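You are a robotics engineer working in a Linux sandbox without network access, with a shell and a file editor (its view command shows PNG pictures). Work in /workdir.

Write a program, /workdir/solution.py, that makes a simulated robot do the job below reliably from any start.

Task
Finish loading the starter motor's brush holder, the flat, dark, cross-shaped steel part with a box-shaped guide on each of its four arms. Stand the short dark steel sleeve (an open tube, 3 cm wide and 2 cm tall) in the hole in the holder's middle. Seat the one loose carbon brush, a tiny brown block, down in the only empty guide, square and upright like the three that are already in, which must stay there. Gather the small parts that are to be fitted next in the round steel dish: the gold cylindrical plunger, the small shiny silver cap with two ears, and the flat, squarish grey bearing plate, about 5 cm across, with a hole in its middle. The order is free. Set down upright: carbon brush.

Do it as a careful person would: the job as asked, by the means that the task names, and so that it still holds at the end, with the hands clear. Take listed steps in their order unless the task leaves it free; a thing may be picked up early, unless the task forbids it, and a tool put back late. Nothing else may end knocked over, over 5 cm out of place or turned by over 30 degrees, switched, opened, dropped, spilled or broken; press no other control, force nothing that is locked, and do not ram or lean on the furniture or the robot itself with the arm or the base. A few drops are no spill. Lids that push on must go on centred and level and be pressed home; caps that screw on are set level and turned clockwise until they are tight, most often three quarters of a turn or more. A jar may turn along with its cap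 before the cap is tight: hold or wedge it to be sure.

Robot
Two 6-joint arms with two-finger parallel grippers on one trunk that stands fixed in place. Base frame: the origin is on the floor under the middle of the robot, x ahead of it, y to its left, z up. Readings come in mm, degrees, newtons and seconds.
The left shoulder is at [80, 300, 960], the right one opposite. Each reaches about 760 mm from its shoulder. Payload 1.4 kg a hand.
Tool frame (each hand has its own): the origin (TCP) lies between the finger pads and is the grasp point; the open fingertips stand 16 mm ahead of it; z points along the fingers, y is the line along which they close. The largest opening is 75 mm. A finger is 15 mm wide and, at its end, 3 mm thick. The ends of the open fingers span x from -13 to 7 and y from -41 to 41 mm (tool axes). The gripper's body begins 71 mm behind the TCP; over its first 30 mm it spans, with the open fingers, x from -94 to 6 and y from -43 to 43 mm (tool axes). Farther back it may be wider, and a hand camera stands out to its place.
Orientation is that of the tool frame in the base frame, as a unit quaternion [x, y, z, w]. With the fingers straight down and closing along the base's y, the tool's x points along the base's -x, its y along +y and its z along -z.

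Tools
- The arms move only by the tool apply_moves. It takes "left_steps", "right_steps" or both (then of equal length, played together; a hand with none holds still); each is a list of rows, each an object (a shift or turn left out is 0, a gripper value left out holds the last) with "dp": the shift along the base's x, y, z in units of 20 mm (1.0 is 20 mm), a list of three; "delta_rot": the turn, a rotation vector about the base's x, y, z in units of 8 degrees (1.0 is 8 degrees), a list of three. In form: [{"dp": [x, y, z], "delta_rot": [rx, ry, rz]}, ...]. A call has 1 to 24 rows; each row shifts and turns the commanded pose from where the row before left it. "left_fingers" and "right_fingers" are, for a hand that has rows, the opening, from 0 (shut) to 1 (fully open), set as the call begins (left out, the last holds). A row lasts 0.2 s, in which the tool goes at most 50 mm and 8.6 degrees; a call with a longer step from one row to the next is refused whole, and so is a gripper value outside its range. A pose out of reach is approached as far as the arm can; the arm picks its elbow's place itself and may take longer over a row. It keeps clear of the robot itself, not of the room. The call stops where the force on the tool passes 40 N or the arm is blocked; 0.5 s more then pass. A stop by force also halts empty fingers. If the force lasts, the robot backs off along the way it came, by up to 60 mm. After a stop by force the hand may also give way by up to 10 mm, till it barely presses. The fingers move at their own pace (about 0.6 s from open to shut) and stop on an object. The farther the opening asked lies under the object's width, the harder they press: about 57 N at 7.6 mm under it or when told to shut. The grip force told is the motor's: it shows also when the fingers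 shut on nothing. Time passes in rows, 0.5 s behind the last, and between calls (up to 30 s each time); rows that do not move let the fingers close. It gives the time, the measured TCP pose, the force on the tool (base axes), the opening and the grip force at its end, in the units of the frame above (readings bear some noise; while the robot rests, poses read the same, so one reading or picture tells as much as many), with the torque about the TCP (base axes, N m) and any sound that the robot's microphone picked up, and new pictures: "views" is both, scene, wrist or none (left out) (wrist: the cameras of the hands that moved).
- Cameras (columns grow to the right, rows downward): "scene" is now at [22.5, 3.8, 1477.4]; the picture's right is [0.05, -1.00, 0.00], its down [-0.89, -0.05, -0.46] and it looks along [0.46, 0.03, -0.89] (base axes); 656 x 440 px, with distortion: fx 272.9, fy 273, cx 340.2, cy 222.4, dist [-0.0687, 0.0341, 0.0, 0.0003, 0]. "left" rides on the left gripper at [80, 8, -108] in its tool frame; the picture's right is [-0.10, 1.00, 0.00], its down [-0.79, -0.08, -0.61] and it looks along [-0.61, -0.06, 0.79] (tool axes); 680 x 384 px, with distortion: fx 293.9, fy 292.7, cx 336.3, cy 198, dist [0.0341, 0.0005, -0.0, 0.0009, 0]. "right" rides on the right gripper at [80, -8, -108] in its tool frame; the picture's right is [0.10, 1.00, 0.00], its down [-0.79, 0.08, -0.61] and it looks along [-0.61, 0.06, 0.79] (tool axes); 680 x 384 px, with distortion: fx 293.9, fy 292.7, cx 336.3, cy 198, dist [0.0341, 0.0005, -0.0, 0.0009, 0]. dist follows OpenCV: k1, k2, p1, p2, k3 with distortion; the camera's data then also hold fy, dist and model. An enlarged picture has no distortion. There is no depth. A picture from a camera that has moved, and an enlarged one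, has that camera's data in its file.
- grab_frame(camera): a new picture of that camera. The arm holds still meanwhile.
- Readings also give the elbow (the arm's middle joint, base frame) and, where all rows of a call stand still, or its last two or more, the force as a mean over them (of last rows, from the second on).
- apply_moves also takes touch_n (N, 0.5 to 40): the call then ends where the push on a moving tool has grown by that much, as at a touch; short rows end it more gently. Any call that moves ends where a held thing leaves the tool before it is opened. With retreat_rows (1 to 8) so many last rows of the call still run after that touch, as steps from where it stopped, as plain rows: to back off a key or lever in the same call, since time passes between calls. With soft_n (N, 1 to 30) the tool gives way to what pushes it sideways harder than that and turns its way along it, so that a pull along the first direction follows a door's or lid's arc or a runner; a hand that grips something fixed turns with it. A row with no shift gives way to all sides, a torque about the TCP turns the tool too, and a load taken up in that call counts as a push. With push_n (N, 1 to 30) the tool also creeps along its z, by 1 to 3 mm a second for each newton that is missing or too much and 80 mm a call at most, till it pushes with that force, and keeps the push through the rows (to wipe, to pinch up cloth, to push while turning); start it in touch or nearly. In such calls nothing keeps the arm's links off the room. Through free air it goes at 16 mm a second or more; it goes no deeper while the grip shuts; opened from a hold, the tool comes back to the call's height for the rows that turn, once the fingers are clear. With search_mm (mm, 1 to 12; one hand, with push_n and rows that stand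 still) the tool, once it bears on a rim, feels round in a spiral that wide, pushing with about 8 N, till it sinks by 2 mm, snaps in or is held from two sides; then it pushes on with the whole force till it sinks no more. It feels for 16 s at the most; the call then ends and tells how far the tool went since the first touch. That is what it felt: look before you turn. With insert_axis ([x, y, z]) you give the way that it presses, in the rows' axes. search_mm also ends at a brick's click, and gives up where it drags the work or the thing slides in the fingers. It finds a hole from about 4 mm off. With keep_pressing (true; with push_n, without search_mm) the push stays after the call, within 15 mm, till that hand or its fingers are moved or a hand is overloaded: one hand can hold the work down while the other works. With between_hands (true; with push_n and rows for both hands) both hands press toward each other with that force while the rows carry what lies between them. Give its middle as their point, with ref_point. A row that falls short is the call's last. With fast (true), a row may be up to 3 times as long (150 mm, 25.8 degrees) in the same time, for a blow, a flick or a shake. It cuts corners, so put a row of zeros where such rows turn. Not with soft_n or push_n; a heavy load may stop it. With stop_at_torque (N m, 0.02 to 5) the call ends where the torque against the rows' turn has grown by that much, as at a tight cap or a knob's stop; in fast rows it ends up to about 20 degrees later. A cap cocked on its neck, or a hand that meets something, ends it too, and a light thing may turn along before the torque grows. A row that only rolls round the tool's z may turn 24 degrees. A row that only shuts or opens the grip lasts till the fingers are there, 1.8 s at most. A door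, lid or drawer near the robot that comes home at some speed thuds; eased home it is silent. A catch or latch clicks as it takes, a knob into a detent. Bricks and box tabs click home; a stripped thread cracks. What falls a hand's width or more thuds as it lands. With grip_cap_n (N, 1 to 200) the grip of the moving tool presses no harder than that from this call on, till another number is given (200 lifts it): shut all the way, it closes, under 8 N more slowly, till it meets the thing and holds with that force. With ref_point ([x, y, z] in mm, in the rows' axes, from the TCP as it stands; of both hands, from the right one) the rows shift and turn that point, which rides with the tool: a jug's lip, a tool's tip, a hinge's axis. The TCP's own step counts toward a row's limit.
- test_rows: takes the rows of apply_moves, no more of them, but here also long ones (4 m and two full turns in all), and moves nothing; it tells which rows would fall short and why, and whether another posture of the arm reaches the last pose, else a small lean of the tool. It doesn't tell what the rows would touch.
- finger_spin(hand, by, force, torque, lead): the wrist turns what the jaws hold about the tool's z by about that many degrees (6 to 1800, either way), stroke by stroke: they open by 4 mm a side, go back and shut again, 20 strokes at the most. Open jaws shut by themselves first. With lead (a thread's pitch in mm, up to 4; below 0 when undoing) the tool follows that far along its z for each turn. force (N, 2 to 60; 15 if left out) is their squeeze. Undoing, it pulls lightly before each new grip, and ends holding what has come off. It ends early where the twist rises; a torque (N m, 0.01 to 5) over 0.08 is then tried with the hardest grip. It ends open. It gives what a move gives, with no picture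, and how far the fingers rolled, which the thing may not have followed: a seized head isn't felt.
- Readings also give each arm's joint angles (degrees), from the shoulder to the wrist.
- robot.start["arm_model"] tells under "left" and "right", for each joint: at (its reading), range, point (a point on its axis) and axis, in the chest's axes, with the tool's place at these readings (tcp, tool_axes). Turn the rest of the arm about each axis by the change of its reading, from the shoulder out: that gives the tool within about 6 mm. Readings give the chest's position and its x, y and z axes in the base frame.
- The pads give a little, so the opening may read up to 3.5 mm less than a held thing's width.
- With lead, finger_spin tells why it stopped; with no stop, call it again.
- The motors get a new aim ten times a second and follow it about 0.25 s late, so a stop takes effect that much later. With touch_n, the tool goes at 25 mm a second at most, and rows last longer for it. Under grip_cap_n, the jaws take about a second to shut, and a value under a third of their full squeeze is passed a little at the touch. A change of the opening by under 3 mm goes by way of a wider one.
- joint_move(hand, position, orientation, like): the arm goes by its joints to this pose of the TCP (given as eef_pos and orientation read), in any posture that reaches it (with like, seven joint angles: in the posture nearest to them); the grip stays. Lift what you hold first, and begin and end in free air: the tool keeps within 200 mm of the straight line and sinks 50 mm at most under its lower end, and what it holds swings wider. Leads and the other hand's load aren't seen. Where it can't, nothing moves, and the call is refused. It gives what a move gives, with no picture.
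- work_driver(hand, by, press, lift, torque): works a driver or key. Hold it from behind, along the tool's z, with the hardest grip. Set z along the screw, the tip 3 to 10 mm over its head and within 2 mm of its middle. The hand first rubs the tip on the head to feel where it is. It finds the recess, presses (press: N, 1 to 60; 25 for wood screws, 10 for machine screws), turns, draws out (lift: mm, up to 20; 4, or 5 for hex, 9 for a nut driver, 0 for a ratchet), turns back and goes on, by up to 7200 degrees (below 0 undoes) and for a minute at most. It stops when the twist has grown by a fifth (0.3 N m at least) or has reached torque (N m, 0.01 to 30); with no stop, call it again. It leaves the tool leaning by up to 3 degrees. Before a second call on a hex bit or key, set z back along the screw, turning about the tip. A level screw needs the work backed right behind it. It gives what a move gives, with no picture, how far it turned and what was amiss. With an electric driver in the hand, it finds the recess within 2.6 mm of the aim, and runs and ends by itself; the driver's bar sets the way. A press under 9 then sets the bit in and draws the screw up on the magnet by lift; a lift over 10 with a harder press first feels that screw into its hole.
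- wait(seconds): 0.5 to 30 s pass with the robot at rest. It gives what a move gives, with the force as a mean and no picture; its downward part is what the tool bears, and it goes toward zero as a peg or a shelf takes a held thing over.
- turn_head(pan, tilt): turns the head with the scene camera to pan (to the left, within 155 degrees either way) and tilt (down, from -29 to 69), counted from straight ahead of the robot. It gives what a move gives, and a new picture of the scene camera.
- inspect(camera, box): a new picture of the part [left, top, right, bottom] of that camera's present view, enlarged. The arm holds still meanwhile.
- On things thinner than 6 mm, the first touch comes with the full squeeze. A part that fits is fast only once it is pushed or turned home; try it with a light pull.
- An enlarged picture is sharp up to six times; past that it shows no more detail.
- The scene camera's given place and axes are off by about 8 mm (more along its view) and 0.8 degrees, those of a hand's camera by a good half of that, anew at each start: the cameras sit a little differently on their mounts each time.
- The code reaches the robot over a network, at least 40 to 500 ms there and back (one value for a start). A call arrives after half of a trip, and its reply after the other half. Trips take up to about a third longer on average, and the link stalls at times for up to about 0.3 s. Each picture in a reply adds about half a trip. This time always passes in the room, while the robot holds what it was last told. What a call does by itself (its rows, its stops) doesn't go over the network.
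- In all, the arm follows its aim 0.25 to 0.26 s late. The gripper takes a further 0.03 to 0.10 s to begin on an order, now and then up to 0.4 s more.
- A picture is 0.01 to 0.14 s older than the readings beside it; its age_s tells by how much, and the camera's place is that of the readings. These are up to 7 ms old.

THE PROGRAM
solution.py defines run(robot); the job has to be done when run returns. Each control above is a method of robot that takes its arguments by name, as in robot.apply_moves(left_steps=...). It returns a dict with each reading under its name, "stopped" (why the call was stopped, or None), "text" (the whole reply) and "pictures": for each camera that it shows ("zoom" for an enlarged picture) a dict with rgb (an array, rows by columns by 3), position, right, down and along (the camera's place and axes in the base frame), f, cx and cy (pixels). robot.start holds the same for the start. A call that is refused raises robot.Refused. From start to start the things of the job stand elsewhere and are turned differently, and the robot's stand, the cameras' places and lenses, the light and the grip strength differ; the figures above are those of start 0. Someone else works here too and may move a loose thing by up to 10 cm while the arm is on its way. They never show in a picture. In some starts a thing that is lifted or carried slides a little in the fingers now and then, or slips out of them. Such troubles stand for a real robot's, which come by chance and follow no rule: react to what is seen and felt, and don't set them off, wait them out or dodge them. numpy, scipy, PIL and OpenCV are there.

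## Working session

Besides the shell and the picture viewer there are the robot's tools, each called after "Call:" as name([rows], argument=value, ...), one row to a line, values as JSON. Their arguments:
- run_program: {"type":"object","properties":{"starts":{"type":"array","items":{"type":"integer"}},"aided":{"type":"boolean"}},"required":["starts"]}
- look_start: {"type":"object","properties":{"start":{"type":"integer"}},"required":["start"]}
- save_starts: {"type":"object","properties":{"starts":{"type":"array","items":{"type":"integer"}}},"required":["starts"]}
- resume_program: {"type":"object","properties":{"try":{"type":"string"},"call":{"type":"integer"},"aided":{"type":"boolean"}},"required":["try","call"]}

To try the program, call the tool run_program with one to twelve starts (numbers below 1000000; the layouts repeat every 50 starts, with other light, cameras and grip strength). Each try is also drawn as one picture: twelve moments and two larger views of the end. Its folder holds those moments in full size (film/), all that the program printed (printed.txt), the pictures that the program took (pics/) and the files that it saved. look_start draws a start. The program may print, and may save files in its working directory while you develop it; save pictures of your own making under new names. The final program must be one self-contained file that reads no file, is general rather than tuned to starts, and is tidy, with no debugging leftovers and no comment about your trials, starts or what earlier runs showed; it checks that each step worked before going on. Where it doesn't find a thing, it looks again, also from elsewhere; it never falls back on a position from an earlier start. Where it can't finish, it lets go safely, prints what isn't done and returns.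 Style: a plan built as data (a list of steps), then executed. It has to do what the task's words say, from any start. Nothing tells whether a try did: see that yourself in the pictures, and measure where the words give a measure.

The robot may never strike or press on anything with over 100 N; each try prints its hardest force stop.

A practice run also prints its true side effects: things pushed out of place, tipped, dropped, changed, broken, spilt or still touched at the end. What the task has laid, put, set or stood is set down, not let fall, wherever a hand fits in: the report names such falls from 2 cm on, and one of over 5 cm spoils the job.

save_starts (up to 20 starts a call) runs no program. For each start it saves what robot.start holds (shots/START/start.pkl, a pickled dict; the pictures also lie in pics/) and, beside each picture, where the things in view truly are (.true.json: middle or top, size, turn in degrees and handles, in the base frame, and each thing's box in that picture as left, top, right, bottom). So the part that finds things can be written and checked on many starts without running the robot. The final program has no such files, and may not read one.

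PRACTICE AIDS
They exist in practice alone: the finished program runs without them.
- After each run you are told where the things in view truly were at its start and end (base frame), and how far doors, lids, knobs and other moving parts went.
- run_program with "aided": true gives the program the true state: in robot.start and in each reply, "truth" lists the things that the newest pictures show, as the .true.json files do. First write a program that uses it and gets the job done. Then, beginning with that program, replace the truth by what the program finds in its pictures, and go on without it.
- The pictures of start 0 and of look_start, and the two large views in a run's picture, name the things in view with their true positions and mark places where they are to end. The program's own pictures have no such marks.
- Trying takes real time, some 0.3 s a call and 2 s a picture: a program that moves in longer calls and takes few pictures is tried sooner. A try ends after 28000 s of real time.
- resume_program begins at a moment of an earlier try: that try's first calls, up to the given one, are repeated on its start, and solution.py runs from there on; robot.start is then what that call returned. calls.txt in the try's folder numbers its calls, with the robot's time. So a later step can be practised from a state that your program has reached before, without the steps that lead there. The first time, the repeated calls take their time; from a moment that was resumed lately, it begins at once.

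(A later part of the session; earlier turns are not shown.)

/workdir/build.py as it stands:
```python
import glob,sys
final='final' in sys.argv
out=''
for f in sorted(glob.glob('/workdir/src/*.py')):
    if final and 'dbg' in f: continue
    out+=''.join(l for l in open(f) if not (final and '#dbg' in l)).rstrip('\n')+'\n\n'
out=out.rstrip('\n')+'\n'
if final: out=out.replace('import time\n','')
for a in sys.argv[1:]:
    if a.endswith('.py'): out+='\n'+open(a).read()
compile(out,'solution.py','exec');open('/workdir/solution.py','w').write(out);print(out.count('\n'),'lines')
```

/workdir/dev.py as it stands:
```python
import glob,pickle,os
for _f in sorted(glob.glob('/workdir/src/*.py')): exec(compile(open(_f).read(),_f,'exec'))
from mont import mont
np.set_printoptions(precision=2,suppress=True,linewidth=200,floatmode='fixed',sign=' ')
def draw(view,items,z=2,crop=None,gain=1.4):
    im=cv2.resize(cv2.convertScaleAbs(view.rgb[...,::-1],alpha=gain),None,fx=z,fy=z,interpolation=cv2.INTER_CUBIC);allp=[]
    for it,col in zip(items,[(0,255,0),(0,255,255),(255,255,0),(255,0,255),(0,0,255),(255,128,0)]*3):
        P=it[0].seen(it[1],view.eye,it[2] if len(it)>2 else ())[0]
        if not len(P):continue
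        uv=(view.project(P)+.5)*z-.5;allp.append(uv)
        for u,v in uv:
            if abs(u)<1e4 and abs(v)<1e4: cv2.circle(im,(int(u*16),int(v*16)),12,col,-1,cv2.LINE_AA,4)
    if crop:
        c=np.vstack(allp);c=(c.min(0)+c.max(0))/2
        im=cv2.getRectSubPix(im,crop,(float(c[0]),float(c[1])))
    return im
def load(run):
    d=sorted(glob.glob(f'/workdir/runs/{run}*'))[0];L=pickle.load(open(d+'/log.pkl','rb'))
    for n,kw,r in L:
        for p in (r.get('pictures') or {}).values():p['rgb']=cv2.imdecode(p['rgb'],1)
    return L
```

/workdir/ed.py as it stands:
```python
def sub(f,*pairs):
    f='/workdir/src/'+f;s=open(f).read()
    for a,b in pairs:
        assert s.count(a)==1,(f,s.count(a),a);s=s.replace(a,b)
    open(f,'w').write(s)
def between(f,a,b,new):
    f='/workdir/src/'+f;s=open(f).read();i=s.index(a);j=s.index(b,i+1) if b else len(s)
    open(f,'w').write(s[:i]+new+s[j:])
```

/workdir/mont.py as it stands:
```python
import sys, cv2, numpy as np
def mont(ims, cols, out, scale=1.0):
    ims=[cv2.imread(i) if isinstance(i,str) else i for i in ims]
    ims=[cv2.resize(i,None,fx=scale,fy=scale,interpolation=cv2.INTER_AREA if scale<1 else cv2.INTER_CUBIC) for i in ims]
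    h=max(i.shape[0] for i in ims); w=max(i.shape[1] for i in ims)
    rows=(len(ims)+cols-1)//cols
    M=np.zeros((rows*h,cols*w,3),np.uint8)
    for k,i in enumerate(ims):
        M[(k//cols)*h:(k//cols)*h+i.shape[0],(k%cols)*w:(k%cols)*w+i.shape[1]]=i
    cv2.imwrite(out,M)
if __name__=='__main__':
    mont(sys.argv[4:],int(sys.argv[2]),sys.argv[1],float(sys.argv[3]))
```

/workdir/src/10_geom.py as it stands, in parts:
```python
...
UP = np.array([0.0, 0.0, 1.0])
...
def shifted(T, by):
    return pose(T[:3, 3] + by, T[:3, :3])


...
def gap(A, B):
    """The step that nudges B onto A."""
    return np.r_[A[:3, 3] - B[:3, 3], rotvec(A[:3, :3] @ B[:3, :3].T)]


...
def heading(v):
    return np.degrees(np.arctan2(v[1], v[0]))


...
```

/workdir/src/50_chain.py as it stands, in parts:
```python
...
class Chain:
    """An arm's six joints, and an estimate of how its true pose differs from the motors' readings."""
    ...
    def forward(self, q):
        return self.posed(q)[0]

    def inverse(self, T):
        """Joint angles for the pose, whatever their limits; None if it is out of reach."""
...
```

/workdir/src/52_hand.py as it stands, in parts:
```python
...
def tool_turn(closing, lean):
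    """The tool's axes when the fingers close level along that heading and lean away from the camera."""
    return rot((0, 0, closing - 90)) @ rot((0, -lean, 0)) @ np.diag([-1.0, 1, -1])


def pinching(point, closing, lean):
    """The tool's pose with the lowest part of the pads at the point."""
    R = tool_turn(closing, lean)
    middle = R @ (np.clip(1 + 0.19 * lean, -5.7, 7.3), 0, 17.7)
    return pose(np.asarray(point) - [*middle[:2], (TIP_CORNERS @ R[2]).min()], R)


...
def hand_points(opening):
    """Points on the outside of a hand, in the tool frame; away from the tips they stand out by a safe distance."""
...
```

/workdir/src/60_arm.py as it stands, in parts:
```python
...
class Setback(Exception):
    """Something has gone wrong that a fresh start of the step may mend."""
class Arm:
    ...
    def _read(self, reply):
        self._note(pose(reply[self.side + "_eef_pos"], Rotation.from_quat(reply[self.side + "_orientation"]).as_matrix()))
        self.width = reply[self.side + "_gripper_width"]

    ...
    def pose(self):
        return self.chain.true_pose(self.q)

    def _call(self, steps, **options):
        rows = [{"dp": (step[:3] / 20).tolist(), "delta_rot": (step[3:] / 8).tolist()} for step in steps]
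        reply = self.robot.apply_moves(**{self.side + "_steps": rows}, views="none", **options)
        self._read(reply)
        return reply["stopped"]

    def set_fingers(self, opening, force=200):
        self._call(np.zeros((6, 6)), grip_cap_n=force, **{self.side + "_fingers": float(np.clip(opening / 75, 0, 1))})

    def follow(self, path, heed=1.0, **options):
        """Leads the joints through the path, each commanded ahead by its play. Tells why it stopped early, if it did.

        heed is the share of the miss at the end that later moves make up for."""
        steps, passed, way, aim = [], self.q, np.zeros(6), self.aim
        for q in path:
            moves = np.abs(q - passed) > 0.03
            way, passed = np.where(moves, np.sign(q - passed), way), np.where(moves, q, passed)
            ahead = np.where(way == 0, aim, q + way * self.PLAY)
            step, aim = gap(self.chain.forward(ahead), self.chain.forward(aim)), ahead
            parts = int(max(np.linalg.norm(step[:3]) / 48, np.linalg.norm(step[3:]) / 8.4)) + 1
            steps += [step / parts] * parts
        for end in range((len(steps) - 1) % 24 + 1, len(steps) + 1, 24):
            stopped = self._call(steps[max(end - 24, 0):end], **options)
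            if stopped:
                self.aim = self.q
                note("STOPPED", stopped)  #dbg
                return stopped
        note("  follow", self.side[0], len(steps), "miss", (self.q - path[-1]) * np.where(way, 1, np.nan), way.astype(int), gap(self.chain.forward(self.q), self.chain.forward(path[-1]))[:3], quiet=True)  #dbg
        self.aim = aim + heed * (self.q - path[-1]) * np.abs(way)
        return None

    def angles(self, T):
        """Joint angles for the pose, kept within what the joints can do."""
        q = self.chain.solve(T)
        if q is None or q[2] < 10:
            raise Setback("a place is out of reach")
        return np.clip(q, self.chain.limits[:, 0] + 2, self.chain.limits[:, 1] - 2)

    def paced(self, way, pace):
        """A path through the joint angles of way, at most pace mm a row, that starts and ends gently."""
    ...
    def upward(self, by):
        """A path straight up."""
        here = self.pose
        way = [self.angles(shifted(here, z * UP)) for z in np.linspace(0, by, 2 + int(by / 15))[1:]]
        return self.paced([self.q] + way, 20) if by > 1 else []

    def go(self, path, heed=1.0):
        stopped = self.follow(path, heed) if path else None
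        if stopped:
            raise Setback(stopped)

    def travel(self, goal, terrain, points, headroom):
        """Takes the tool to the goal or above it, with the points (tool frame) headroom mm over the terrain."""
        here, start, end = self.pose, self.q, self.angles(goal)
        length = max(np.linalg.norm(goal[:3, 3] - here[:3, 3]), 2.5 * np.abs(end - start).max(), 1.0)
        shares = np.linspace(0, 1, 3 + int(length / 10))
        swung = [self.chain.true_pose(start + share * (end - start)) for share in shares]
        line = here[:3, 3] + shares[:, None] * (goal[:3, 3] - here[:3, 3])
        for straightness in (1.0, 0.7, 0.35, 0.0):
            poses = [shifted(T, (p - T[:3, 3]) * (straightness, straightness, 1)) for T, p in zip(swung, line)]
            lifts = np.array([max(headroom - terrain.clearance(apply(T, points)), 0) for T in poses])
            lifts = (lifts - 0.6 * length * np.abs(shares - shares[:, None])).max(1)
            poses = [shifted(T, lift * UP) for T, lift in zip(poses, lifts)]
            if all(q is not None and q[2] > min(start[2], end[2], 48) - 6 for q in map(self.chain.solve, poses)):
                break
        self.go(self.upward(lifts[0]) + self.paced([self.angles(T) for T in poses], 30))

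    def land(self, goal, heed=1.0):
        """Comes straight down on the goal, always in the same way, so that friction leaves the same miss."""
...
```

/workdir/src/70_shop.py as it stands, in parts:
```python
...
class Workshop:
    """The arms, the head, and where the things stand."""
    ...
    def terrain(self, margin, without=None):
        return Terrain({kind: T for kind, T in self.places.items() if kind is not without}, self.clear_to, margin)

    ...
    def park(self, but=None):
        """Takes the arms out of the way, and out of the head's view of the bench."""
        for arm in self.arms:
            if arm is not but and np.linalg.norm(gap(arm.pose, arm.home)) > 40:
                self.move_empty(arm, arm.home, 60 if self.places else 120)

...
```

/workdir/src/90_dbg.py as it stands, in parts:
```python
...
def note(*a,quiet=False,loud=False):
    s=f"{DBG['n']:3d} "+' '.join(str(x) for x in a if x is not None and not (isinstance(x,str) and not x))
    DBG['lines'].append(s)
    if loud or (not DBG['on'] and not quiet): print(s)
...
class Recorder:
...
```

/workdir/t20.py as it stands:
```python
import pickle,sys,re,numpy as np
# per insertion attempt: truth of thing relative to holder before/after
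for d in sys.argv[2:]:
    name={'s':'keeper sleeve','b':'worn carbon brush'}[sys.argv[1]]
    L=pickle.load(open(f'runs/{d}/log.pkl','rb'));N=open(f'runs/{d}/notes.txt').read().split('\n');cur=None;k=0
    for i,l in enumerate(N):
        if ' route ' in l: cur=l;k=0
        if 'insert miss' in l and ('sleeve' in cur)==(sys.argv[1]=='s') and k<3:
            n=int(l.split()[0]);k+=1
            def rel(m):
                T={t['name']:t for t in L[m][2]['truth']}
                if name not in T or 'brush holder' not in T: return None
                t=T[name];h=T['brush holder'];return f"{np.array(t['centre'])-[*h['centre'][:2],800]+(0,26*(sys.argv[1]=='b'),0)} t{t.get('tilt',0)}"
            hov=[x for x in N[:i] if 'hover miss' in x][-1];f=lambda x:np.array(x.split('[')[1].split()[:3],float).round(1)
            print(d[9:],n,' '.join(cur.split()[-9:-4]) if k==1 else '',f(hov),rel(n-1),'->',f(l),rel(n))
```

```bash
cd /workdir
python t20.py b $(ls runs | grep "^014") | tr -s ' ' | cut -c1-150; for s in 14 13; do grep -v follow runs/014_start$s/notes.txt | sed -n '/route carbon/,/route sleeve/p' | grep -v "bearings\|route\|hover\|rise" | head -17 | cut -c1-130; done
```

```text
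10 126 -35 closing -22 brush holder [-0.3 0.3 -0.6] [-1. 0. 26.] t2 -> [0.5 0.5 0.3] [ 0. 0. 19.] t2
11 116 -30 closing -9 brush holder [0.6 1. 1.4] [ 1. 2. 27.] t1 -> [0.2 0.5 0.6] [ 1. 2. 18.] t1
11 128 [0.5 0.8 0.9] [ 1. 2. 26.] t2 -> [-0.6 0.2 0.4] [ 0. 1. 16.] t2
12 120 0 closing 116 brush holder [ 0.3 0.4 -0.1] [ 0. 1. 26.] t1 -> [0.3 0.5 0.6] [ 0. 1. 17.] t1
13 160 -35 closing -11 brush holder [0.4 0.2 1.4] [ 1. 0. 27.] t0 -> [1.2 0.1 1.3] [ 2. 0. 20.] t0
13 170 [ 0.1 0.6 -0.6] [ 1. 1. 25.] t1 -> [1.1 0.5 1.5] [ 2. 1. 20.] t1
13 182 [ 1.4 -0.2 1.5] [ 2. 0. 28.] t2 -> [0.8 0.8 1.3] [ 1. 1. 20.] t2
14 138 0 closing 140 brush holder [-0. 0.1 -0.1] [ 1. 0. 26.] t1 -> [ 0.8 0.2 -0.1] [ 2. 1. 20.] t1
14 147 [ 0.3 0.1 -0.3] [ 1. 0. 26.] t1 -> [0.5 0. 0.9] [ 1. 0. 21.] t1
17 237 -35 closing -118 brush holder [0.1 1. 0.3] [ 0. 0. 26.] t1 -> [-0.4 0.6 0.2] [ 0. 0. 18.] t1
4 131 -35 closing -153 brush holder [-1.4 0.1 0.6] [-1. 0. 26.] t1 -> [-0.6 0.4 0.4] [ 0. 1. 18.] t1
7 137 -30 closing 0 brush holder [-0.2 0.1 0.8] [ 0. 0. 26.] t1 -> [-0.6 -0.1 0.8] [ 0. 0. 18.] t1
8 159 -35 closing -29 brush holder [ 0.2 -0.2 0.7] [ 0. 0. 26.] t1 -> [ 0.1 0. -0.2] [ 0. 1. 16.] t1
9 122 -30 closing -24 brush holder [-0.9 0.1 -0.1] [ 0. -1. 26.] t1 -> [-1.2 0.3 -0.2] [ 0. -1. 19.] t1
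119   sight carbon brush 0.67 85 [ 1.14 -1.28  0.11 -0.03  0.04  1.05] | true-est [12.62  3.10 -0.12  0.70]
121   take miss [-0.11  0.05 -0.19  0.10  0.24  0.04]
123   width 10.8 11.5
125   load carbon brush 0.66 29 [-0.25  0.00  0.01 -0.02 -0.03  0.03] 10.8 | true-est [12.70  2.55 -0.55 -0.39]
130   sight brush holder 0.63 690 [ 0.56  0.54 -0.87  0.07  0.14  0.15] | true-est [ 11.81   0.84   0.86   0.35]
131   load carbon brush 0.73 29 [-0.26 -0.00  0.01 -0.03  0.58  0.04] 10.8 | true-est [12.20  0.51  0.66 -0.64]
134   sight brush holder 0.64 629 [-0.11 -0.06  0.05 -0.03  0.03  0.08] | true-est [ 11.92   0.91   0.80   0.27]
135   load carbon brush 0.78 29 [ 0.02 -0.00  0.02 -0.03  0.26  0.04] 10.8 | true-est [12.39  1.51  0.15 -0.55]
138   insert miss [ 0.76  0.24 -0.13 -0.15 -0.53 -0.10]
140   sight brush holder 0.65 618 [-0.20 -0.11 -0.17 -0.00  0.00  0.06] | true-est [ 12.12   1.02   0.97   0.20]
141   load carbon brush 0.71 29 [-0.00  0.00  0.02 -0.02  0.10  0.03] 10.8 | true-est [12.44  1.52  0.33 -0.65]
141   seen miss [ 1.64  0.48 -0.44  0.09 -0.42 -0.14]
144   sight brush holder 0.65 630 [ 0.12  0.03  0.03  0.01 -0.01 -0.04] | true-est [ 12.00   0.99   0.94   0.24]
145   load carbon brush 0.78 29 [ 0.00  0.00  0.01 -0.02  0.06  0.03] 10.8 | true-est [12.47  0.98  0.58 -0.62]
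147   insert miss [ 0.47  0.00  0.90 -0.10  0.22  0.04]
149   sight brush holder 0.65 620 [-0.18 -0.00 -0.09  0.01 -0.02  0.06] | true-est [ 12.18   0.99   1.03   0.18]
150   load carbon brush 0.8 29 [-0.01 -0.00  0.02 -0.02  0.03  0.03] 10.8 | true-est [ 12.21   1.16   0.48   0.17]
133 fingertips right [-1.90 -1.56 -5.13] [ 0.67  0.72]
141   sight carbon brush 0.83 65 [ 1.02  0.05 -0.01 -0.00  0.02  3.78] | true-est [-6.55  8.80  0.02 -0.35]
143   take miss [-0.22  0.50 -1.74 -0.10  0.43  0.05]
144   take miss [ 0.08  0.39  0.07 -0.17 -0.28  0.16]
146   width 11.0 11.5
148   load carbon brush 0.92 19 [ 0.70 -0.00  0.49 -0.02 -0.03  0.03] 11.0 | true-est [-7.30  8.02 -0.93 -0.28]
152   sight brush holder 0.71 682 [ 0.76 -0.18 -0.13  0.09  0.07 -0.02] | true-est [-7.06  7.93  0.12  0.52]
153   load carbon brush 0.89 29 [-0.12 -0.00 -0.01 -0.00 -0.66  0.01] 11.0 | true-est [-7.07  7.84  0.55 -0.03]
156   sight brush holder 0.7 586 [ 0.04  0.02 -0.65 -0.08 -0.01  0.05] | true-est [-7.10  7.91  0.77  0.47]
157   load carbon brush 0.92 19 [-0.20 -0.00 -0.08  0.00  0.01 -0.00] 11.0 | true-est [-6.93  8.32  0.32  0.59]
160   insert miss [ 1.24  0.09  1.31  0.07  0.04  0.07]
162   sight brush holder 0.7 593 [ 0.03  0.08 -0.23 -0.07 -0.03  0.02] | true-est [-7.13  7.83  1.00  0.45]
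163   load carbon brush 0.91 29 [ 0.09 -0.00  0.06  0.01  0.74 -0.01] 11.0 | true-est [-6.60  8.18  1.16  0.51]
163   seen miss [ 1.70 -0.70  1.25  0.98  0.10 -0.06]
166   sight brush holder 0.73 587 [ 0.02  0.03  0.16 -0.00  0.01  0.02] | true-est [-7.15  7.79  0.84  0.43]
167   load carbon brush 0.91 29 [ 0.02 -0.00  0.04  0.02  0.35 -0.03] 11.0 | true-est [-6.75  8.28  0.68  0.33]
170   insert miss [ 1.07  0.48  1.47  0.09 -0.43 -0.15]
```

```bash
cd /workdir && cat > t23.py <<'EOF'
import pickle,sys,numpy as np
np.set_printoptions(precision=1,suppress=True,floatmode='fixed')
al=[]
for d in sys.argv[1:]:
    L=pickle.load(open(f'runs/{d}/log.pkl','rb'));out=[];prev=None
    for i,(n,kw,r) in enumerate(L):
        if n!='apply_moves':continue
        if 'right_steps' not in kw or r['right_grip_force']<5 or len(kw['right_steps'])<4 or abs(kw['right_steps'][-3]['dp'][2]+.2)>.03: prev=None;continue
        name='keeper sleeve' if r['right_gripper_width']>25 else 'worn carbon brush' if r['right_gripper_width']<13 else None
        t=[t for t in r['truth'] if t['name']==name]
        if not t:prev=None;continue
        e=np.array(t[0]['centre'])-r['right_eef_pos']
        if prev is not None: al.append(e-prev);out+=[f"{i}:{e-prev}"]*int(np.abs(e-prev).max()>1.25)
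        prev=e
    print(d[9:],*out)
al=np.array(al);print(len(al),al.std(0).round(2).tolist())
EOF
python t23.py $(ls runs | grep "^014") | tr -s ' ' | cut -c1-260
cat > e9.py <<'EOF'
def _run(robot):
    robot = Recorder(robot)
    shop = Workshop(robot); shop.park(); arm = shop.arms[1]; R = []
    for p, closing, lean in (((470, -170, 900), 0, -30), ((570, -120, 900), 0, -35), ((520, -100, 900), 45, -30)):
        goal = pose(p, tool_turn(closing, lean))
        arm.travel(shifted(goal, 30 * UP), shop.terrain(10), hand_points(30), 20)
        arm.set_fingers(30, 20)
        for k in range(16):
            variant = k % 2
            last = []
            follow = arm.follow
            def spy(path, heed=1.0, **o):
                last[:] = [arm.aim, path]; return follow(path, 0, **o)
            arm.follow = spy
            if variant:
                call = arm._call
                def relaxed(steps, **o):
                    q = last[1][-1]
                    way = np.sign(np.where(np.abs(q - last[1][-8]) > .03, q - last[1][-8], 1))
                    back = gap(arm.chain.forward(q), arm.chain.forward(q + way * arm.PLAY))
                    steps = list(steps) + [back, 0 * back]
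                    return call(steps, **o)
                arm._call = relaxed
            arm.land(goal, 0)
            if variant:
                del arm._call; arm.aim = last[1][-1]
            del arm.follow
            row = [gap(arm.pose, goal)]
            arm._call(np.zeros((6, 6))); row.append(gap(arm.pose, goal))
            arm.set_fingers(15 if k % 4 < 2 else 40, 20); row.append(gap(arm.pose, goal))
            R.append(row)
    pickle.dump(np.array(R), open('R.pkl', 'wb'))
EOF
python build.py e9.py
```

```text
10
11 120:[-0.9 0.5 -1.8] 177:[ 0.2 0.4 -3.5] 178:[0.0 0.6 1.6]
12 175:[ 0.1 -0.7 -1.4]
13
14 184:[ 0.1 -0.3 -1.3] 202:[ 0.0 -1.3 -0.2]
15
16
17
4
7
8
9 114:[-0.1 1.3 0.2] 120:[ 0.2 -1.3 -0.1]
177 [0.41, 0.5, 0.58]
1544 lines
```

Call:
run_program(starts=[11,14])

```text
start 11: the program ran to its end; ended at 301 s after 101 calls; force stops 0; side effects: none; picture: runs/015_start11/film.png
truly, at the start (base frame, mm): keeper sleeve middle [370.0, -100.0, 809.0], turned -53.0 degrees; bore of the brush holder top [470.0, -150.0, 800.0], turned -90.0 degrees; worn carbon brush middle [480.0, -231.0, 807.0], turned -100.0 degrees; right brush guide top [470.0, -176.0, 803.0], turned -90.0 degrees; solenoid plunger middle [347.0, 115.0, 809.0], turned 3.0 degrees; dish top [539.0, 151.0, 814.0], turned 78.0 degrees; shaft cap middle [501.0, -60.0, 807.0], turned -43.0 degrees; bearing plate middle [379.0, 245.0, 804.0], turned -45.0 degrees; steel parts dish middle [539.0, 151.0, 821.0], turned 78.0 degrees; carbon brush middle [470.0, -124.0, 810.0], turned -90.0 degrees; carbon brush middle [445.0, -150.0, 810.0], turned -90.0 degrees; brush holder middle [470.0, -150.0, 806.0], turned -90.0 degrees; carbon brush middle [496.0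, -150.0, 810.0], turned -90.0 degrees
truly, at the end (base frame, mm): keeper sleeve middle [370.0, -100.0, 809.0], turned -53.0 degrees; bore of the brush holder top [470.0, -150.0, 800.0], turned -90.0 degrees; worn carbon brush middle [480.0, -231.0, 807.0], turned -100.0 degrees; right brush guide top [470.0, -176.0, 803.0], turned -90.0 degrees; solenoid plunger middle [347.0, 115.0, 809.0], turned 3.0 degrees; dish top [539.0, 151.0, 814.0], turned 78.0 degrees; shaft cap middle [501.0, -60.0, 807.0], turned -43.0 degrees; bearing plate middle [379.0, 245.0, 804.0], turned -45.0 degrees; steel parts dish middle [539.0, 151.0, 821.0], turned 78.0 degrees; carbon brush middle [496.0, -150.0, 810.0], turned -90.0 degrees; carbon brush middle [470.0, -124.0, 810.0], turned -90.0 degrees; brush holder middle [470.0, -150.0, 806.0], turned -90.0 degrees; carbon brush middle [445.0, -150.0, 810.0], turned -90.0 degrees; scrap of emery cloth middle [662.0, -215.0, 806.0], its own corners [[646.0, -172.0, 805.0], [642.0, -257.0, 807.0], [679.0, -258.0, 806.0], [682.0, -174.0, 807.0]], 94% lying open; starter armature middle [741.0, -110.0, 834.0], turned -131.0 degrees; brush spring middle [695.0, -240.0, 809.0], turned 20.0 degrees
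truly, parts that move: centre plate turns from 0 (shut) to 360 (open) degrees: 0 at the start, 0 to 0 on the way, 0 at the end; shift fork turns from 0 (shut) to 22 (open) degrees: -0 at the start, -0 to -0 on the way, -0 at the end
101 CRASH Traceback (most recent call last):
  File "solution.py", line 1494, in run
    try: _run(robot)
         ~~~~^^^^^^^
  File "solution.py", line 1518, in _run
    arm.travel(shifted(goal, 30 * UP), shop.terrain(10), hand_points(30), 20)
    ~~~~~~~~~~^^^^^^^^^^^^^^^^^^^^^^^^^^^^^^^^^^^^^^^^^^^^^^^^^^^^^^^^^^^^^^^
  File "solution.py", line 924, in travel
    here, start, end = self.pose, self.q, self.angles(goal)
                                          ~~~~~~~~~~~^^^^^^
  File "solution.py", line 894, in angles
    raise Setback("a place is out of reach")
<run_path>.Setback: a place is out of reach

101 calls 101 pics 1 wall 192 cpu 1

start 14: the program ran to its end; ended at 290 s after 102 calls; force stops 0; side effects: none; picture: runs/015_start14/film.png
truly, at the start (base frame, mm): keeper sleeve middle [380.0, -38.0, 809.0], turned 7.0 degrees; bore of the brush holder top [470.0, -150.0, 800.0], turned -90.0 degrees; worn carbon brush middle [492.0, -278.0, 807.0], turned 51.0 degrees; right brush guide top [470.0, -176.0, 803.0], turned -90.0 degrees; solenoid plunger middle [391.0, 44.0, 809.0], turned 51.0 degrees; dish top [520.0, 50.0, 814.0], turned -90.0 degrees; shaft cap middle [553.0, -239.0, 807.0], turned -128.0 degrees; bearing plate middle [434.0, 275.0, 804.0], turned -88.0 degrees; steel parts dish middle [520.0, 50.0, 821.0], turned -90.0 degrees; carbon brush middle [445.0, -150.0, 810.0], turned -90.0 degrees; brush holder middle [470.0, -150.0, 806.0], turned -90.0 degrees; carbon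 brush middle [470.0, -124.0, 810.0], turned -90.0 degrees; carbon brush middle [496.0, -150.0, 810.0], turned -90.0 degrees; scrap of emery cloth middle [662.0, -215.0, 806.0], its own corners [[646.0, -172.0, 805.0], [642.0, -257.0, 807.0], [679.0, -258.0, 806.0], [682.0, -174.0, 807.0]], 94% lying open
truly, at the end (base frame, mm): keeper sleeve middle [380.0, -38.0, 809.0], turned 7.0 degrees; bore of the brush holder top [470.0, -150.0, 800.0], turned -90.0 degrees; worn carbon brush middle [492.0, -278.0, 807.0], turned 51.0 degrees; right brush guide top [470.0, -176.0, 803.0], turned -90.0 degrees; solenoid plunger middle [391.0, 44.0, 809.0], turned 51.0 degrees; dish top [520.0, 50.0, 814.0], turned -90.0 degrees; shaft cap middle [553.0, -239.0, 807.0], turned -128.0 degrees; bearing plate middle [434.0, 275.0, 804.0], turned -88.0 degrees; steel parts dish middle [520.0, 50.0, 821.0], turned -90.0 degrees; carbon brush middle [496.0, -150.0, 810.0], turned -90.0 degrees; carbon brush middle [470.0, -124.0, 810.0], turned -90.0 degrees; brush holder middle [470.0, -150.0, 806.0], turned -90.0 degrees; carbon brush middle [445.0, -150.0, 810.0], turned -90.0 degrees; scrap of emery cloth middle [662.0, -215.0, 806.0], its own corners [[646.0, -172.0, 805.0], [642.0, -257.0, 807.0], [679.0, -258.0, 806.0], [682.0, -174.0, 807.0]], 94% lying open; starter armature middle [741.0, -110.0, 834.0], turned -131.0 degrees; spring coil middle [700.0, -238.0, 809.0], slid to 0.0 (shut 0.0, open 5.0)
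truly, parts that move: centre plate turns from 0 (shut) to 360 (open) degrees: 0 at the start, 0 to 0 on the way, 0 at the end; shift fork turns from 0 (shut) to 22 (open) degrees: -0 at the start, -0 to -0 on the way, -0 at the end; spring coil slides from 0 (shut) to 5 (open) mm: 0 at the start, 0 to 0 on the way, 0 at the end
102 CRASH Traceback (most recent call last):
  File "solution.py", line 1494, in run
    try: _run(robot)
         ~~~~^^^^^^^
  File "solution.py", line 1518, in _run
    arm.travel(shifted(goal, 30 * UP), shop.terrain(10), hand_points(30), 20)
    ~~~~~~~~~~^^^^^^^^^^^^^^^^^^^^^^^^^^^^^^^^^^^^^^^^^^^^^^^^^^^^^^^^^^^^^^^
  File "solution.py", line 924, in travel
    here, start, end = self.pose, self.q, self.angles(goal)
                                          ~~~~~~~~~~~^^^^^^
  File "solution.py", line 894, in angles
    raise Setback("a place is out of reach")
<run_path>.Setback: a place is out of reach

102 calls 102 pics 1 wall 193 cpu 1
```

```bash
cd /workdir && cat > t24.py <<'EOF'
import pickle,sys,numpy as np
np.set_printoptions(precision=1,suppress=True,floatmode='fixed',linewidth=200)
for d in sys.argv[1:]:
    L=pickle.load(open(f'runs/{d}/log.pkl','rb'));P=[]
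    for i,(n,kw,r) in enumerate(L):
        if 'right_fingers' in kw and i>8: P.append([L[j][2]['right_eef_pos'] for j in (i-2,i-1,i)])
    P=np.array(P);print(d,P.shape,L[-1][2]['right_joint angles'])
    for v in(0,1):
        Q=P[v::2];m=Q[1:,0].mean(0);print(' var',v,'land',m,'sd',Q[1:,0].std(0),'| zero call',(Q[:,1]-Q[:,0]).mean(0),(Q[:,1]-Q[:,0]).std(0),'| fingers',(Q[:,2]-Q[:,1]).mean(0),(Q[:,2]-Q[:,1]).std(0),'| end sd',Q[1:,2].std(0))
EOF
python t24.py 015_start11 015_start14; python - <<'EOF'
from dev import *
L=load('014_start11');C=Chain(L[0][2],'right')
for n in (116,158):
    r=L[n][2];T=pose(r['right_eef_pos'],Rotation.from_quat(r['right_orientation']).as_matrix());print(T[:3,3],heading(T[:3,1]),T[:3,2],r['right_joint angles'])
for p in ((470,-176,830),(520,-126,830),(570,-76,830),(570,-176,830)):
    print(p,[(c,l,np.round(C.inverse(pinching(p,c,l))).astype(int).tolist()) for c,l in ((0,-30),(180,-30),(180,30)) if C.inverse(pinching(p,c,l)) is not None])
print(C.limits.T)
EOF
```

```text
015_start11 (32, 3, 3) [5.3, 62.5, 0.0, 41.6, 72.7, 54.7, 96.3]
 var 0 land [ 520.7 -143.6  898.3] sd [49.8 24.6  1.5] | zero call [0.0 0.0 0.0] [0.1 0.1 0.1] | fingers [ 0.2 -0.1  0.4] [0.3 0.4 1.2] | end sd [49.9 24.5  1.8]
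 var 1 land [ 520.8 -143.5  898.3] sd [50.5 23.8  1.5] | zero call [6.3 3.2 1.9] [24.7 12.2  7.4] | fingers [-0.1  0.0 -0.9] [0.4 0.3 1.6] | end sd [49.5 23.5  6.9]
015_start14 (32, 3, 3) [5.4, 62.9, 0.0, 40.0, 73.8, 54.8, 96.5]
 var 0 land [ 522.5 -142.6  901.0] sd [49.6 25.7  1.9] | zero call [-0.0  0.0 -0.0] [0.1 0.1 0.1] | fingers [-0.1  0.0 -0.8] [0.2 0.2 1.0] | end sd [49.5 25.7  1.0]
 var 1 land [ 522.1 -142.8  899.6] sd [49.7 25.0  1.5] | zero call [6.3 3.1 1.8] [24.6 11.7  7.3] | fingers [-0.3  0.2 -1.2] [0.3 0.3 1.6] | end sd [49.1 24.6  6.9]
[ 469.00 -173.80  830.90] 0.5119490477168115 [ 0.02  0.51 -0.86] [0.6, 40.5, 0.0, 95.7, 42.1, 59.5, 90.1]
[ 470.90 -142.40  843.10] -134.77108744839109 [ 0.39 -0.34 -0.86] [37.0, 36.9, 0.0, 99.3, 36.7, 120.4, -99.5]
(470, -176, 830) [(0, -30, [0, 40, 93, 48, 60, 90]), (180, -30, [31, 62, 52, 83, 115, -55]), (180, 30, [11, 35, 89, 50, 61, -78])]
(520, -126, 830) [(0, -30, [6, 50, 74, 53, 60, 97]), (180, 30, [15, 49, 66, 57, 61, -72])]
(570, -76, 830) [(0, -30, [11, 66, 44, 64, 61, 103])]
(570, -176, 830) [(0, -30, [0, 65, 45, 70, 60, 90]), (180, 30, [8, 64, 37, 74, 60, -80])]
[[-148.00  -88.00   18.00  -88.00    2.00 -118.00]
 [ 173.00  118.00  175.00   88.00  178.00  118.00]]
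```

```bash
cd /workdir && cat > t24.py <<'EOF'
import pickle,sys,numpy as np
np.set_printoptions(precision=1,suppress=True,floatmode='fixed',linewidth=220)
for d in sys.argv[1:]:
    L=pickle.load(open(f'runs/{d}/log.pkl','rb'));P=[];J=[]
    for i,(n,kw,r) in enumerate(L):
        if 'right_fingers' in kw and i>4 and not np.any([s['dp'] for s in L[i-1][1]['right_steps']]):
            P.append([L[j][2]['right_eef_pos'] for j in (i-2,i-1,i)]);J.append(np.array(r['right_joint angles'])-L[i-1][2]['right_joint angles'])
    P=np.array(P);J=np.array(J)
    for g in (slice(0,16),slice(16,32)):
      for v in(0,1):
        Q=P[g][v::2];print(d[9:],'var',v,'land',Q[:,0].mean(0),'sd',Q[:,0].std(0),'z',Q[:,0,2]-900,'| fingers dz',(Q[:,2]-Q[:,1])[:,2],'sdxy',(Q[:,2]-Q[:,1]).std(0)[:2],'j',J[g][v::2].mean(0)[[1,3,4]].round(2).tolist())
EOF
python t24.py 015_start11 015_start14
```

```text
11 var 0 land [ 467.0 -169.0  898.6] sd [0.4 0.4 0.5] z [-1.3 -1.4 -1.9 -1.6 -2.4 -1.1 -0.8 -0.6] | fingers dz [-2.9 -1.4 -2.7 -0.7 -1.5 -0.4 -2.3 -0.1] sdxy [0.3 0.2] j [0.16, 0.13, -0.15]
11 var 1 land [ 467.6 -169.9  899.2] sd [0.8 0.3 0.6] z [-1.7 -1.6 -0.6 -1.3 -0.9 -0.8  0.3 -0.2] | fingers dz [0.0 0.1 0.0 0.0 0.1 0.0 0.1 0.1] sdxy [0.0 0.0] j [-0.01, 0.0, 0.0]
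11 var 0 land [ 567.2 -120.5  897.4] sd [0.6 0.3 1.5] z [-2.2 -3.2 -2.8 -1.4 -1.6 -4.5 -4.6 -0.1] | fingers dz [ 0.4 -0.5  3.6 -0.3  3.1 -0.7  0.1 -0.3] sdxy [0.4 0.6] j [-0.05, -0.09, 0.01]
11 var 1 land [ 568.0 -121.3  897.8] sd [0.6 0.5 1.8] z [-1.4 -5.4 -3.0 -1.6 -2.7  0.2  0.1 -3.5] | fingers dz [0.1 0.0 0.1 0.1 0.0 0.0 0.0 0.0] sdxy [0.0 0.0] j [0.0, 0.0, 0.0]
14 var 0 land [ 469.1 -169.6  899.2] sd [0.4 0.5 0.4] z [-1.0 -0.6 -0.3 -1.2 -1.6 -0.6 -0.9 -0.3] | fingers dz [-3.1 -0.8 -3.3 -0.9 -3.1 -3.2 -2.3 -0.8] sdxy [0.2 0.3] j [0.16, 0.22, -0.21]
14 var 1 land [ 469.5 -170.1  899.5] sd [0.7 0.6 0.8] z [ 0.1 -0.3 -1.5  0.0 -0.1 -2.1 -0.2 -0.2] | fingers dz [0.0 0.0 0.0 0.1 0.0 0.0 0.0 0.1] sdxy [0.1 0.0] j [0.0, -0.01, 0.0]
14 var 0 land [ 568.9 -118.6  902.4] sd [0.5 0.6 1.4] z [3.6 2.6 2.7 2.1 5.1 0.6 1.8 0.9] | fingers dz [-2.6 -2.6 -1.9 -1.7 -2.3 -0.3 -0.8 -1.0] sdxy [0.2 0.3] j [-0.08, 0.44, -0.35]
14 var 1 land [ 568.6 -119.4  899.8] sd [0.7 0.4 1.9] z [-0.1  0.8 -1.9 -4.0  2.4 -0.3  1.9 -0.2] | fingers dz [0.0 0.0 0.1 0.0 0.0 0.0 0.0 0.1] sdxy [0.1 0.0] j [0.0, 0.01, 0.0]
```

```bash
cd /workdir
cat > /tmp/p.py <<'EOF'
from ed import *
between('60_arm.py','    def follow(','    def angles(','''    def go(self, path, heed=1.0):
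        """Leads the joints through the path, each commanded ahead by its play, and leaves them slack at its end.

        heed is the share of the miss at the end that later moves make up for."""
        if not len(path):
            return
        aims, passed, way = [self.aim], self.q, np.zeros(6)
        for q in path:
            moves = np.abs(q - passed) > 0.03
            way, passed = np.where(moves, np.sign(q - passed), way), np.where(moves, q, passed)
            aims.append(np.where(way == 0, self.aim, q + way * self.PLAY))
        aims += [aims[-1] - way * self.PLAY] * 2
        poses, steps = [self.chain.forward(q) for q in aims], []
        for step in map(gap, poses[1:], poses):
            parts = int(max(np.linalg.norm(step[:3]) / 48, np.linalg.norm(step[3:]) / 8.4)) + 1
            steps += [step / parts] * parts
        for end in range((len(steps) - 1) % 24 + 1, len(steps) + 1, 24):
            self._call(steps[max(end - 24, 0):end])
        note("  follow", self.side[0], len(steps), "miss", (self.q - path[-1]) * np.where(way, 1, np.nan), way.astype(int), gap(self.chain.forward(self.q), self.chain.forward(path[-1]))[:3], quiet=True)  #dbg
        self.aim = aims[-1] + heed * (self.q - path[-1]) * np.abs(way)

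''')
between('60_arm.py','''    def go(self, path, heed=1.0):
        stopped =''','    def travel(','')
sub('60_arm.py',('''        self._read(reply)
        return reply["stopped"]
''','''        self._read(reply)
        if reply["stopped"]:
            self.aim = self.q
            raise Setback(reply["stopped"])
'''))
EOF
python /tmp/p.py; cat > e9.py <<'EOF'
def land2(self, goal, pace, run, still):
    path = self.upward(goal[2, 3] + run - self.pose[2, 3])
    descent = np.array([self.angles(shifted(goal, z * UP)) for z in np.arange(0, run + 1, pace)[::-1]])
    idle = np.abs(descent[0] - descent[-1]) < 0.02 * run
    descent[:, idle] = descent[-1, idle]
    path += self.paced([path[-1] if path else self.q, descent[0] - 0.7 * idle], 15)
    self.go(path + [descent[0] - 0.35 * idle, *descent] + [descent[-1]] * still, 0)
VARS=((4,24,3),(4,24,1),(4,24,0),(8,32,2),(8,32,0),(2.5,20,2),(12,24,2))
def _run(robot):
    robot = Recorder(robot)
    shop = Workshop(robot); shop.park(); arm = shop.arms[1]; R = []
    for p, closing, lean in (((470, -170, 865), 0, -30), ((570, -120, 865), 0, -35), ((520, -100, 865), -135, 20)):
        goal = pose(p, tool_turn(closing, lean))
        arm.travel(shifted(goal, 30 * UP), shop.terrain(10), hand_points(30), 20)
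        arm.set_fingers(30, 20); arm.land(goal)
        for k in range(10):
            for v in VARS:
                land2(arm, goal, *v); R.append(gap(arm.pose, goal))
        pickle.dump(np.array(R), open('R.pkl', 'wb'))
EOF
python - <<'EOF'
from dev import *
L=load('014_start11');C=Chain(L[0][2],'right')
for p, closing, lean in (((470, -170, 865), 0, -30), ((570, -120, 865), 0, -35), ((520, -100, 865), -135, 20),((520, -100, 865), -45, -30),((520, -100, 865), -135, -30)):
    print(C.inverse(pose(p, tool_turn(closing, lean))),C.inverse(pose(np.add(p,(0,0,35)), tool_turn(closing, lean))))
EOF
python build.py e9.py
```

```text
[  1.25  37.63  91.51  50.15  60.01  91.43] [  1.25  34.68  87.83  56.77  60.01  91.43]
[  5.47  63.64  46.37  66.19  55.18  96.65] [  5.47  62.94  39.77  73.49  55.18  96.65]
None None
[  17.01   28.73  108.35   15.91   76.42  155.27] [  17.01   24.95  105.02   23.02   76.42  155.27]
[ 37.38  50.08  69.47  56.06 119.71 -98.80] [ 37.38  48.03  65.04  62.55 119.71 -98.80]
1527 lines
```

```bash
cd /workdir && sed -i 's/((520, -100, 865), -135, 20)/((520, -100, 865), -135, -30)/' e9.py && python build.py e9.py
```

```text
1527 lines
```

Call:
run_program(starts=[4,13])

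```text
start 4: the program ran to its end; ended at 1031 s after 221 calls; force stops 0; side effects: none; picture: runs/016_start4/film.png
truly, at the start (base frame, mm): keeper sleeve middle [444.0, -138.0, 809.0], turned -22.0 degrees; bore of the brush holder top [520.0, -100.0, 800.0], turned -90.0 degrees; worn carbon brush middle [529.0, -339.0, 807.0], turned -72.0 degrees; right brush guide top [520.0, -126.0, 803.0], turned -90.0 degrees; solenoid plunger middle [384.0, 17.0, 809.0], turned -125.0 degrees; dish top [570.0, 100.0, 814.0], turned -90.0 degrees; shaft cap middle [518.0, -26.0, 807.0], turned -156.0 degrees; bearing plate middle [446.0, 196.0, 804.0], turned -157.0 degrees; steel parts dish middle [570.0, 100.0, 821.0], turned -90.0 degrees
truly, at the end (base frame, mm): keeper sleeve middle [444.0, -138.0, 809.0], turned -22.0 degrees; bore of the brush holder top [520.0, -100.0, 800.0], turned -90.0 degrees; right brush guide top [520.0, -126.0, 803.0], turned -90.0 degrees; solenoid plunger middle [384.0, 17.0, 809.0], turned -125.0 degrees; dish top [570.0, 100.0, 814.0], turned -90.0 degrees; shaft cap middle [518.0, -26.0, 807.0], turned -156.0 degrees; bearing plate middle [446.0, 196.0, 804.0], turned -157.0 degrees; steel parts dish middle [570.0, 100.0, 821.0], turned -90.0 degrees; carbon brush middle [546.0, -100.0, 810.0], turned -90.0 degrees; brush holder middle [520.0, -100.0, 806.0], turned -90.0 degrees; carbon brush middle [520.0, -75.0, 810.0], turned -90.0 degrees; carbon brush middle [495.0, -100.0, 810.0], turned -90.0 degrees; scrap of emery cloth middle [712.0, -165.0, 806.0], its own corners [[696.0, -122.0, 805.0], [692.0, -207.0, 807.0], [729.0, -208.0, 806.0], [732.0, -124.0, 807.0]], 94% lying open; starter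 armature middle [791.0, -60.0, 834.0], turned -131.0 degrees; taped carton middle [755.0, 63.0, 818.0], turned -89.0 degrees; centre plate middle [807.0, -41.0, 839.0], turned to 0.0 degrees (shut 0.0, open 360.0)
truly, parts that move: centre plate turns from 0 (shut) to 360 (open) degrees: 0 at the start, 0 to 0 on the way, 0 at the end
221 calls 221 pics 1 wall 344 cpu 3

start 13: the program ran to its end; ended at 1004 s after 223 calls; force stops 0; side effects: none; picture: runs/016_start13/film.png
truly, at the start (base frame, mm): keeper sleeve middle [406.0, 139.0, 809.0], turned 169.0 degrees; bore of the brush holder top [520.0, -50.0, 800.0], turned -90.0 degrees; worn carbon brush middle [583.0, -150.0, 807.0], turned 79.0 degrees; right brush guide top [520.0, -76.0, 803.0], turned -90.0 degrees; solenoid plunger middle [402.0, 225.0, 809.0], turned -122.0 degrees; dish top [570.0, 150.0, 814.0], turned -90.0 degrees; shaft cap middle [572.0, 25.0, 807.0], turned 110.0 degrees; bearing plate middle [408.0, 361.0, 804.0], turned 173.0 degrees; steel parts dish middle [570.0, 150.0, 821.0], turned -90.0 degrees; carbon brush middle [495.0, -50.0, 810.0], turned -90.0 degrees; brush holder middle [520.0, -50.0, 806.0], turned -90.0 degrees; carbon brush middle [546.0, -50.0, 810.0], turned -90.0 degrees; carbon brush middle [520.0, -24.0, 810.0], turned -90.0 degrees; scrap of emery cloth middle [712.0, -115.0, 806.0], its own corners [[696.0, -72.0, 805.0], [692.0, -157.0, 807.0], [729.0, -158.0, 806.0], [732.0, -74.0, 807.0]], 94% lying open
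truly, at the end (base frame, mm): keeper sleeve middle [406.0, 139.0, 809.0], turned 169.0 degrees; bore of the brush holder top [520.0, -50.0, 800.0], turned -90.0 degrees; worn carbon brush middle [583.0, -150.0, 807.0], turned 79.0 degrees; right brush guide top [520.0, -76.0, 803.0], turned -90.0 degrees; solenoid plunger middle [402.0, 225.0, 809.0], turned -122.0 degrees; dish top [570.0, 150.0, 814.0], turned -90.0 degrees; shaft cap middle [572.0, 25.0, 807.0], turned 110.0 degrees; bearing plate middle [408.0, 361.0, 804.0], turned 173.0 degrees; steel parts dish middle [570.0, 150.0, 821.0], turned -90.0 degrees; carbon brush middle [546.0, -50.0, 810.0], turned -90.0 degrees; brush holder middle [520.0, -50.0, 806.0], turned -90.0 degrees; carbon brush middle [495.0, -50.0, 810.0], turned -90.0 degrees; carbon brush middle [520.0, -24.0, 810.0], turned -90.0 degrees; scrap of emery cloth middle [712.0, -115.0, 806.0], its own corners [[696.0, -72.0, 805.0], [692.0, -157.0, 807.0], [729.0, -158.0, 806.0], [732.0, -74.0, 807.0]], 94% lying open; starter armature middle [791.0, -10.0, 834.0], turned -131.0 degrees; centre plate middle [807.0, 9.0, 839.0], turned to 0.0 degrees (shut 0.0, open 360.0)
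truly, parts that move: centre plate turns from 0 (shut) to 360 (open) degrees: 0 at the start, 0 to 0 on the way, 0 at the end
223 calls 223 pics 1 wall 336 cpu 3
```

```bash
cd /workdir && python - <<'EOF'
import pickle,numpy as np
np.set_printoptions(precision=2,suppress=True,floatmode='fixed',linewidth=220)
R=np.array([pickle.load(open(f'runs/016_start{s}/R.pkl','rb')) for s in (4,13)]).reshape(6,10,7,6)
for v,name in enumerate(((4,24,3),(4,24,1),(4,24,0),(8,32,2),(8,32,0),(2.5,20,2),(12,24,2))):
    S=R[:,:,v].std(1,ddof=1);print(name,'rms sd',np.sqrt((S**2).mean(0)),'x',S[:,0],'z',S[:,2],'mean z',R[:,:,v,2].mean().round(1))
EOF
```

```text
(4, 24, 3) rms sd [2.91 1.22 1.85 0.18 0.23 0.16] x [3.79 3.26 0.67 3.98 2.89 1.05] z [1.04 1.68 1.68 1.55 3.11 1.30] mean z 0.3
(4, 24, 1) rms sd [3.06 1.22 1.68 0.18 0.22 0.17] x [3.85 3.31 0.86 3.99 3.68 0.47] z [0.63 1.96 0.77 1.47 2.93 1.15] mean z 0.4
(4, 24, 0) rms sd [2.99 1.00 1.61 0.20 0.24 0.15] x [4.29 3.11 0.70 3.56 3.42 0.85] z [0.44 1.50 0.76 1.22 3.13 1.07] mean z 1.0
(8, 32, 2) rms sd [3.24 1.17 1.81 0.20 0.23 0.17] x [4.21 3.24 0.96 4.18 3.91 1.05] z [1.14 1.90 1.65 0.64 3.01 1.59] mean z 0.2
(8, 32, 0) rms sd [3.07 1.22 1.66 0.19 0.22 0.16] x [4.36 2.86 0.96 3.74 3.73 0.74] z [0.73 1.55 1.08 1.04 3.22 0.93] mean z 1.4
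(2.5, 20, 2) rms sd [3.25 1.14 1.94 0.18 0.24 0.17] x [4.28 3.67 1.18 4.15 3.53 0.65] z [1.22 2.41 0.81 1.29 2.74 2.32] mean z 0.3
(12, 24, 2) rms sd [3.14 1.35 1.75 0.19 0.28 0.15] x [4.01 3.31 0.88 4.54 3.19 0.82] z [1.04 1.86 1.38 1.39 2.83 1.40] mean z 0.3
```

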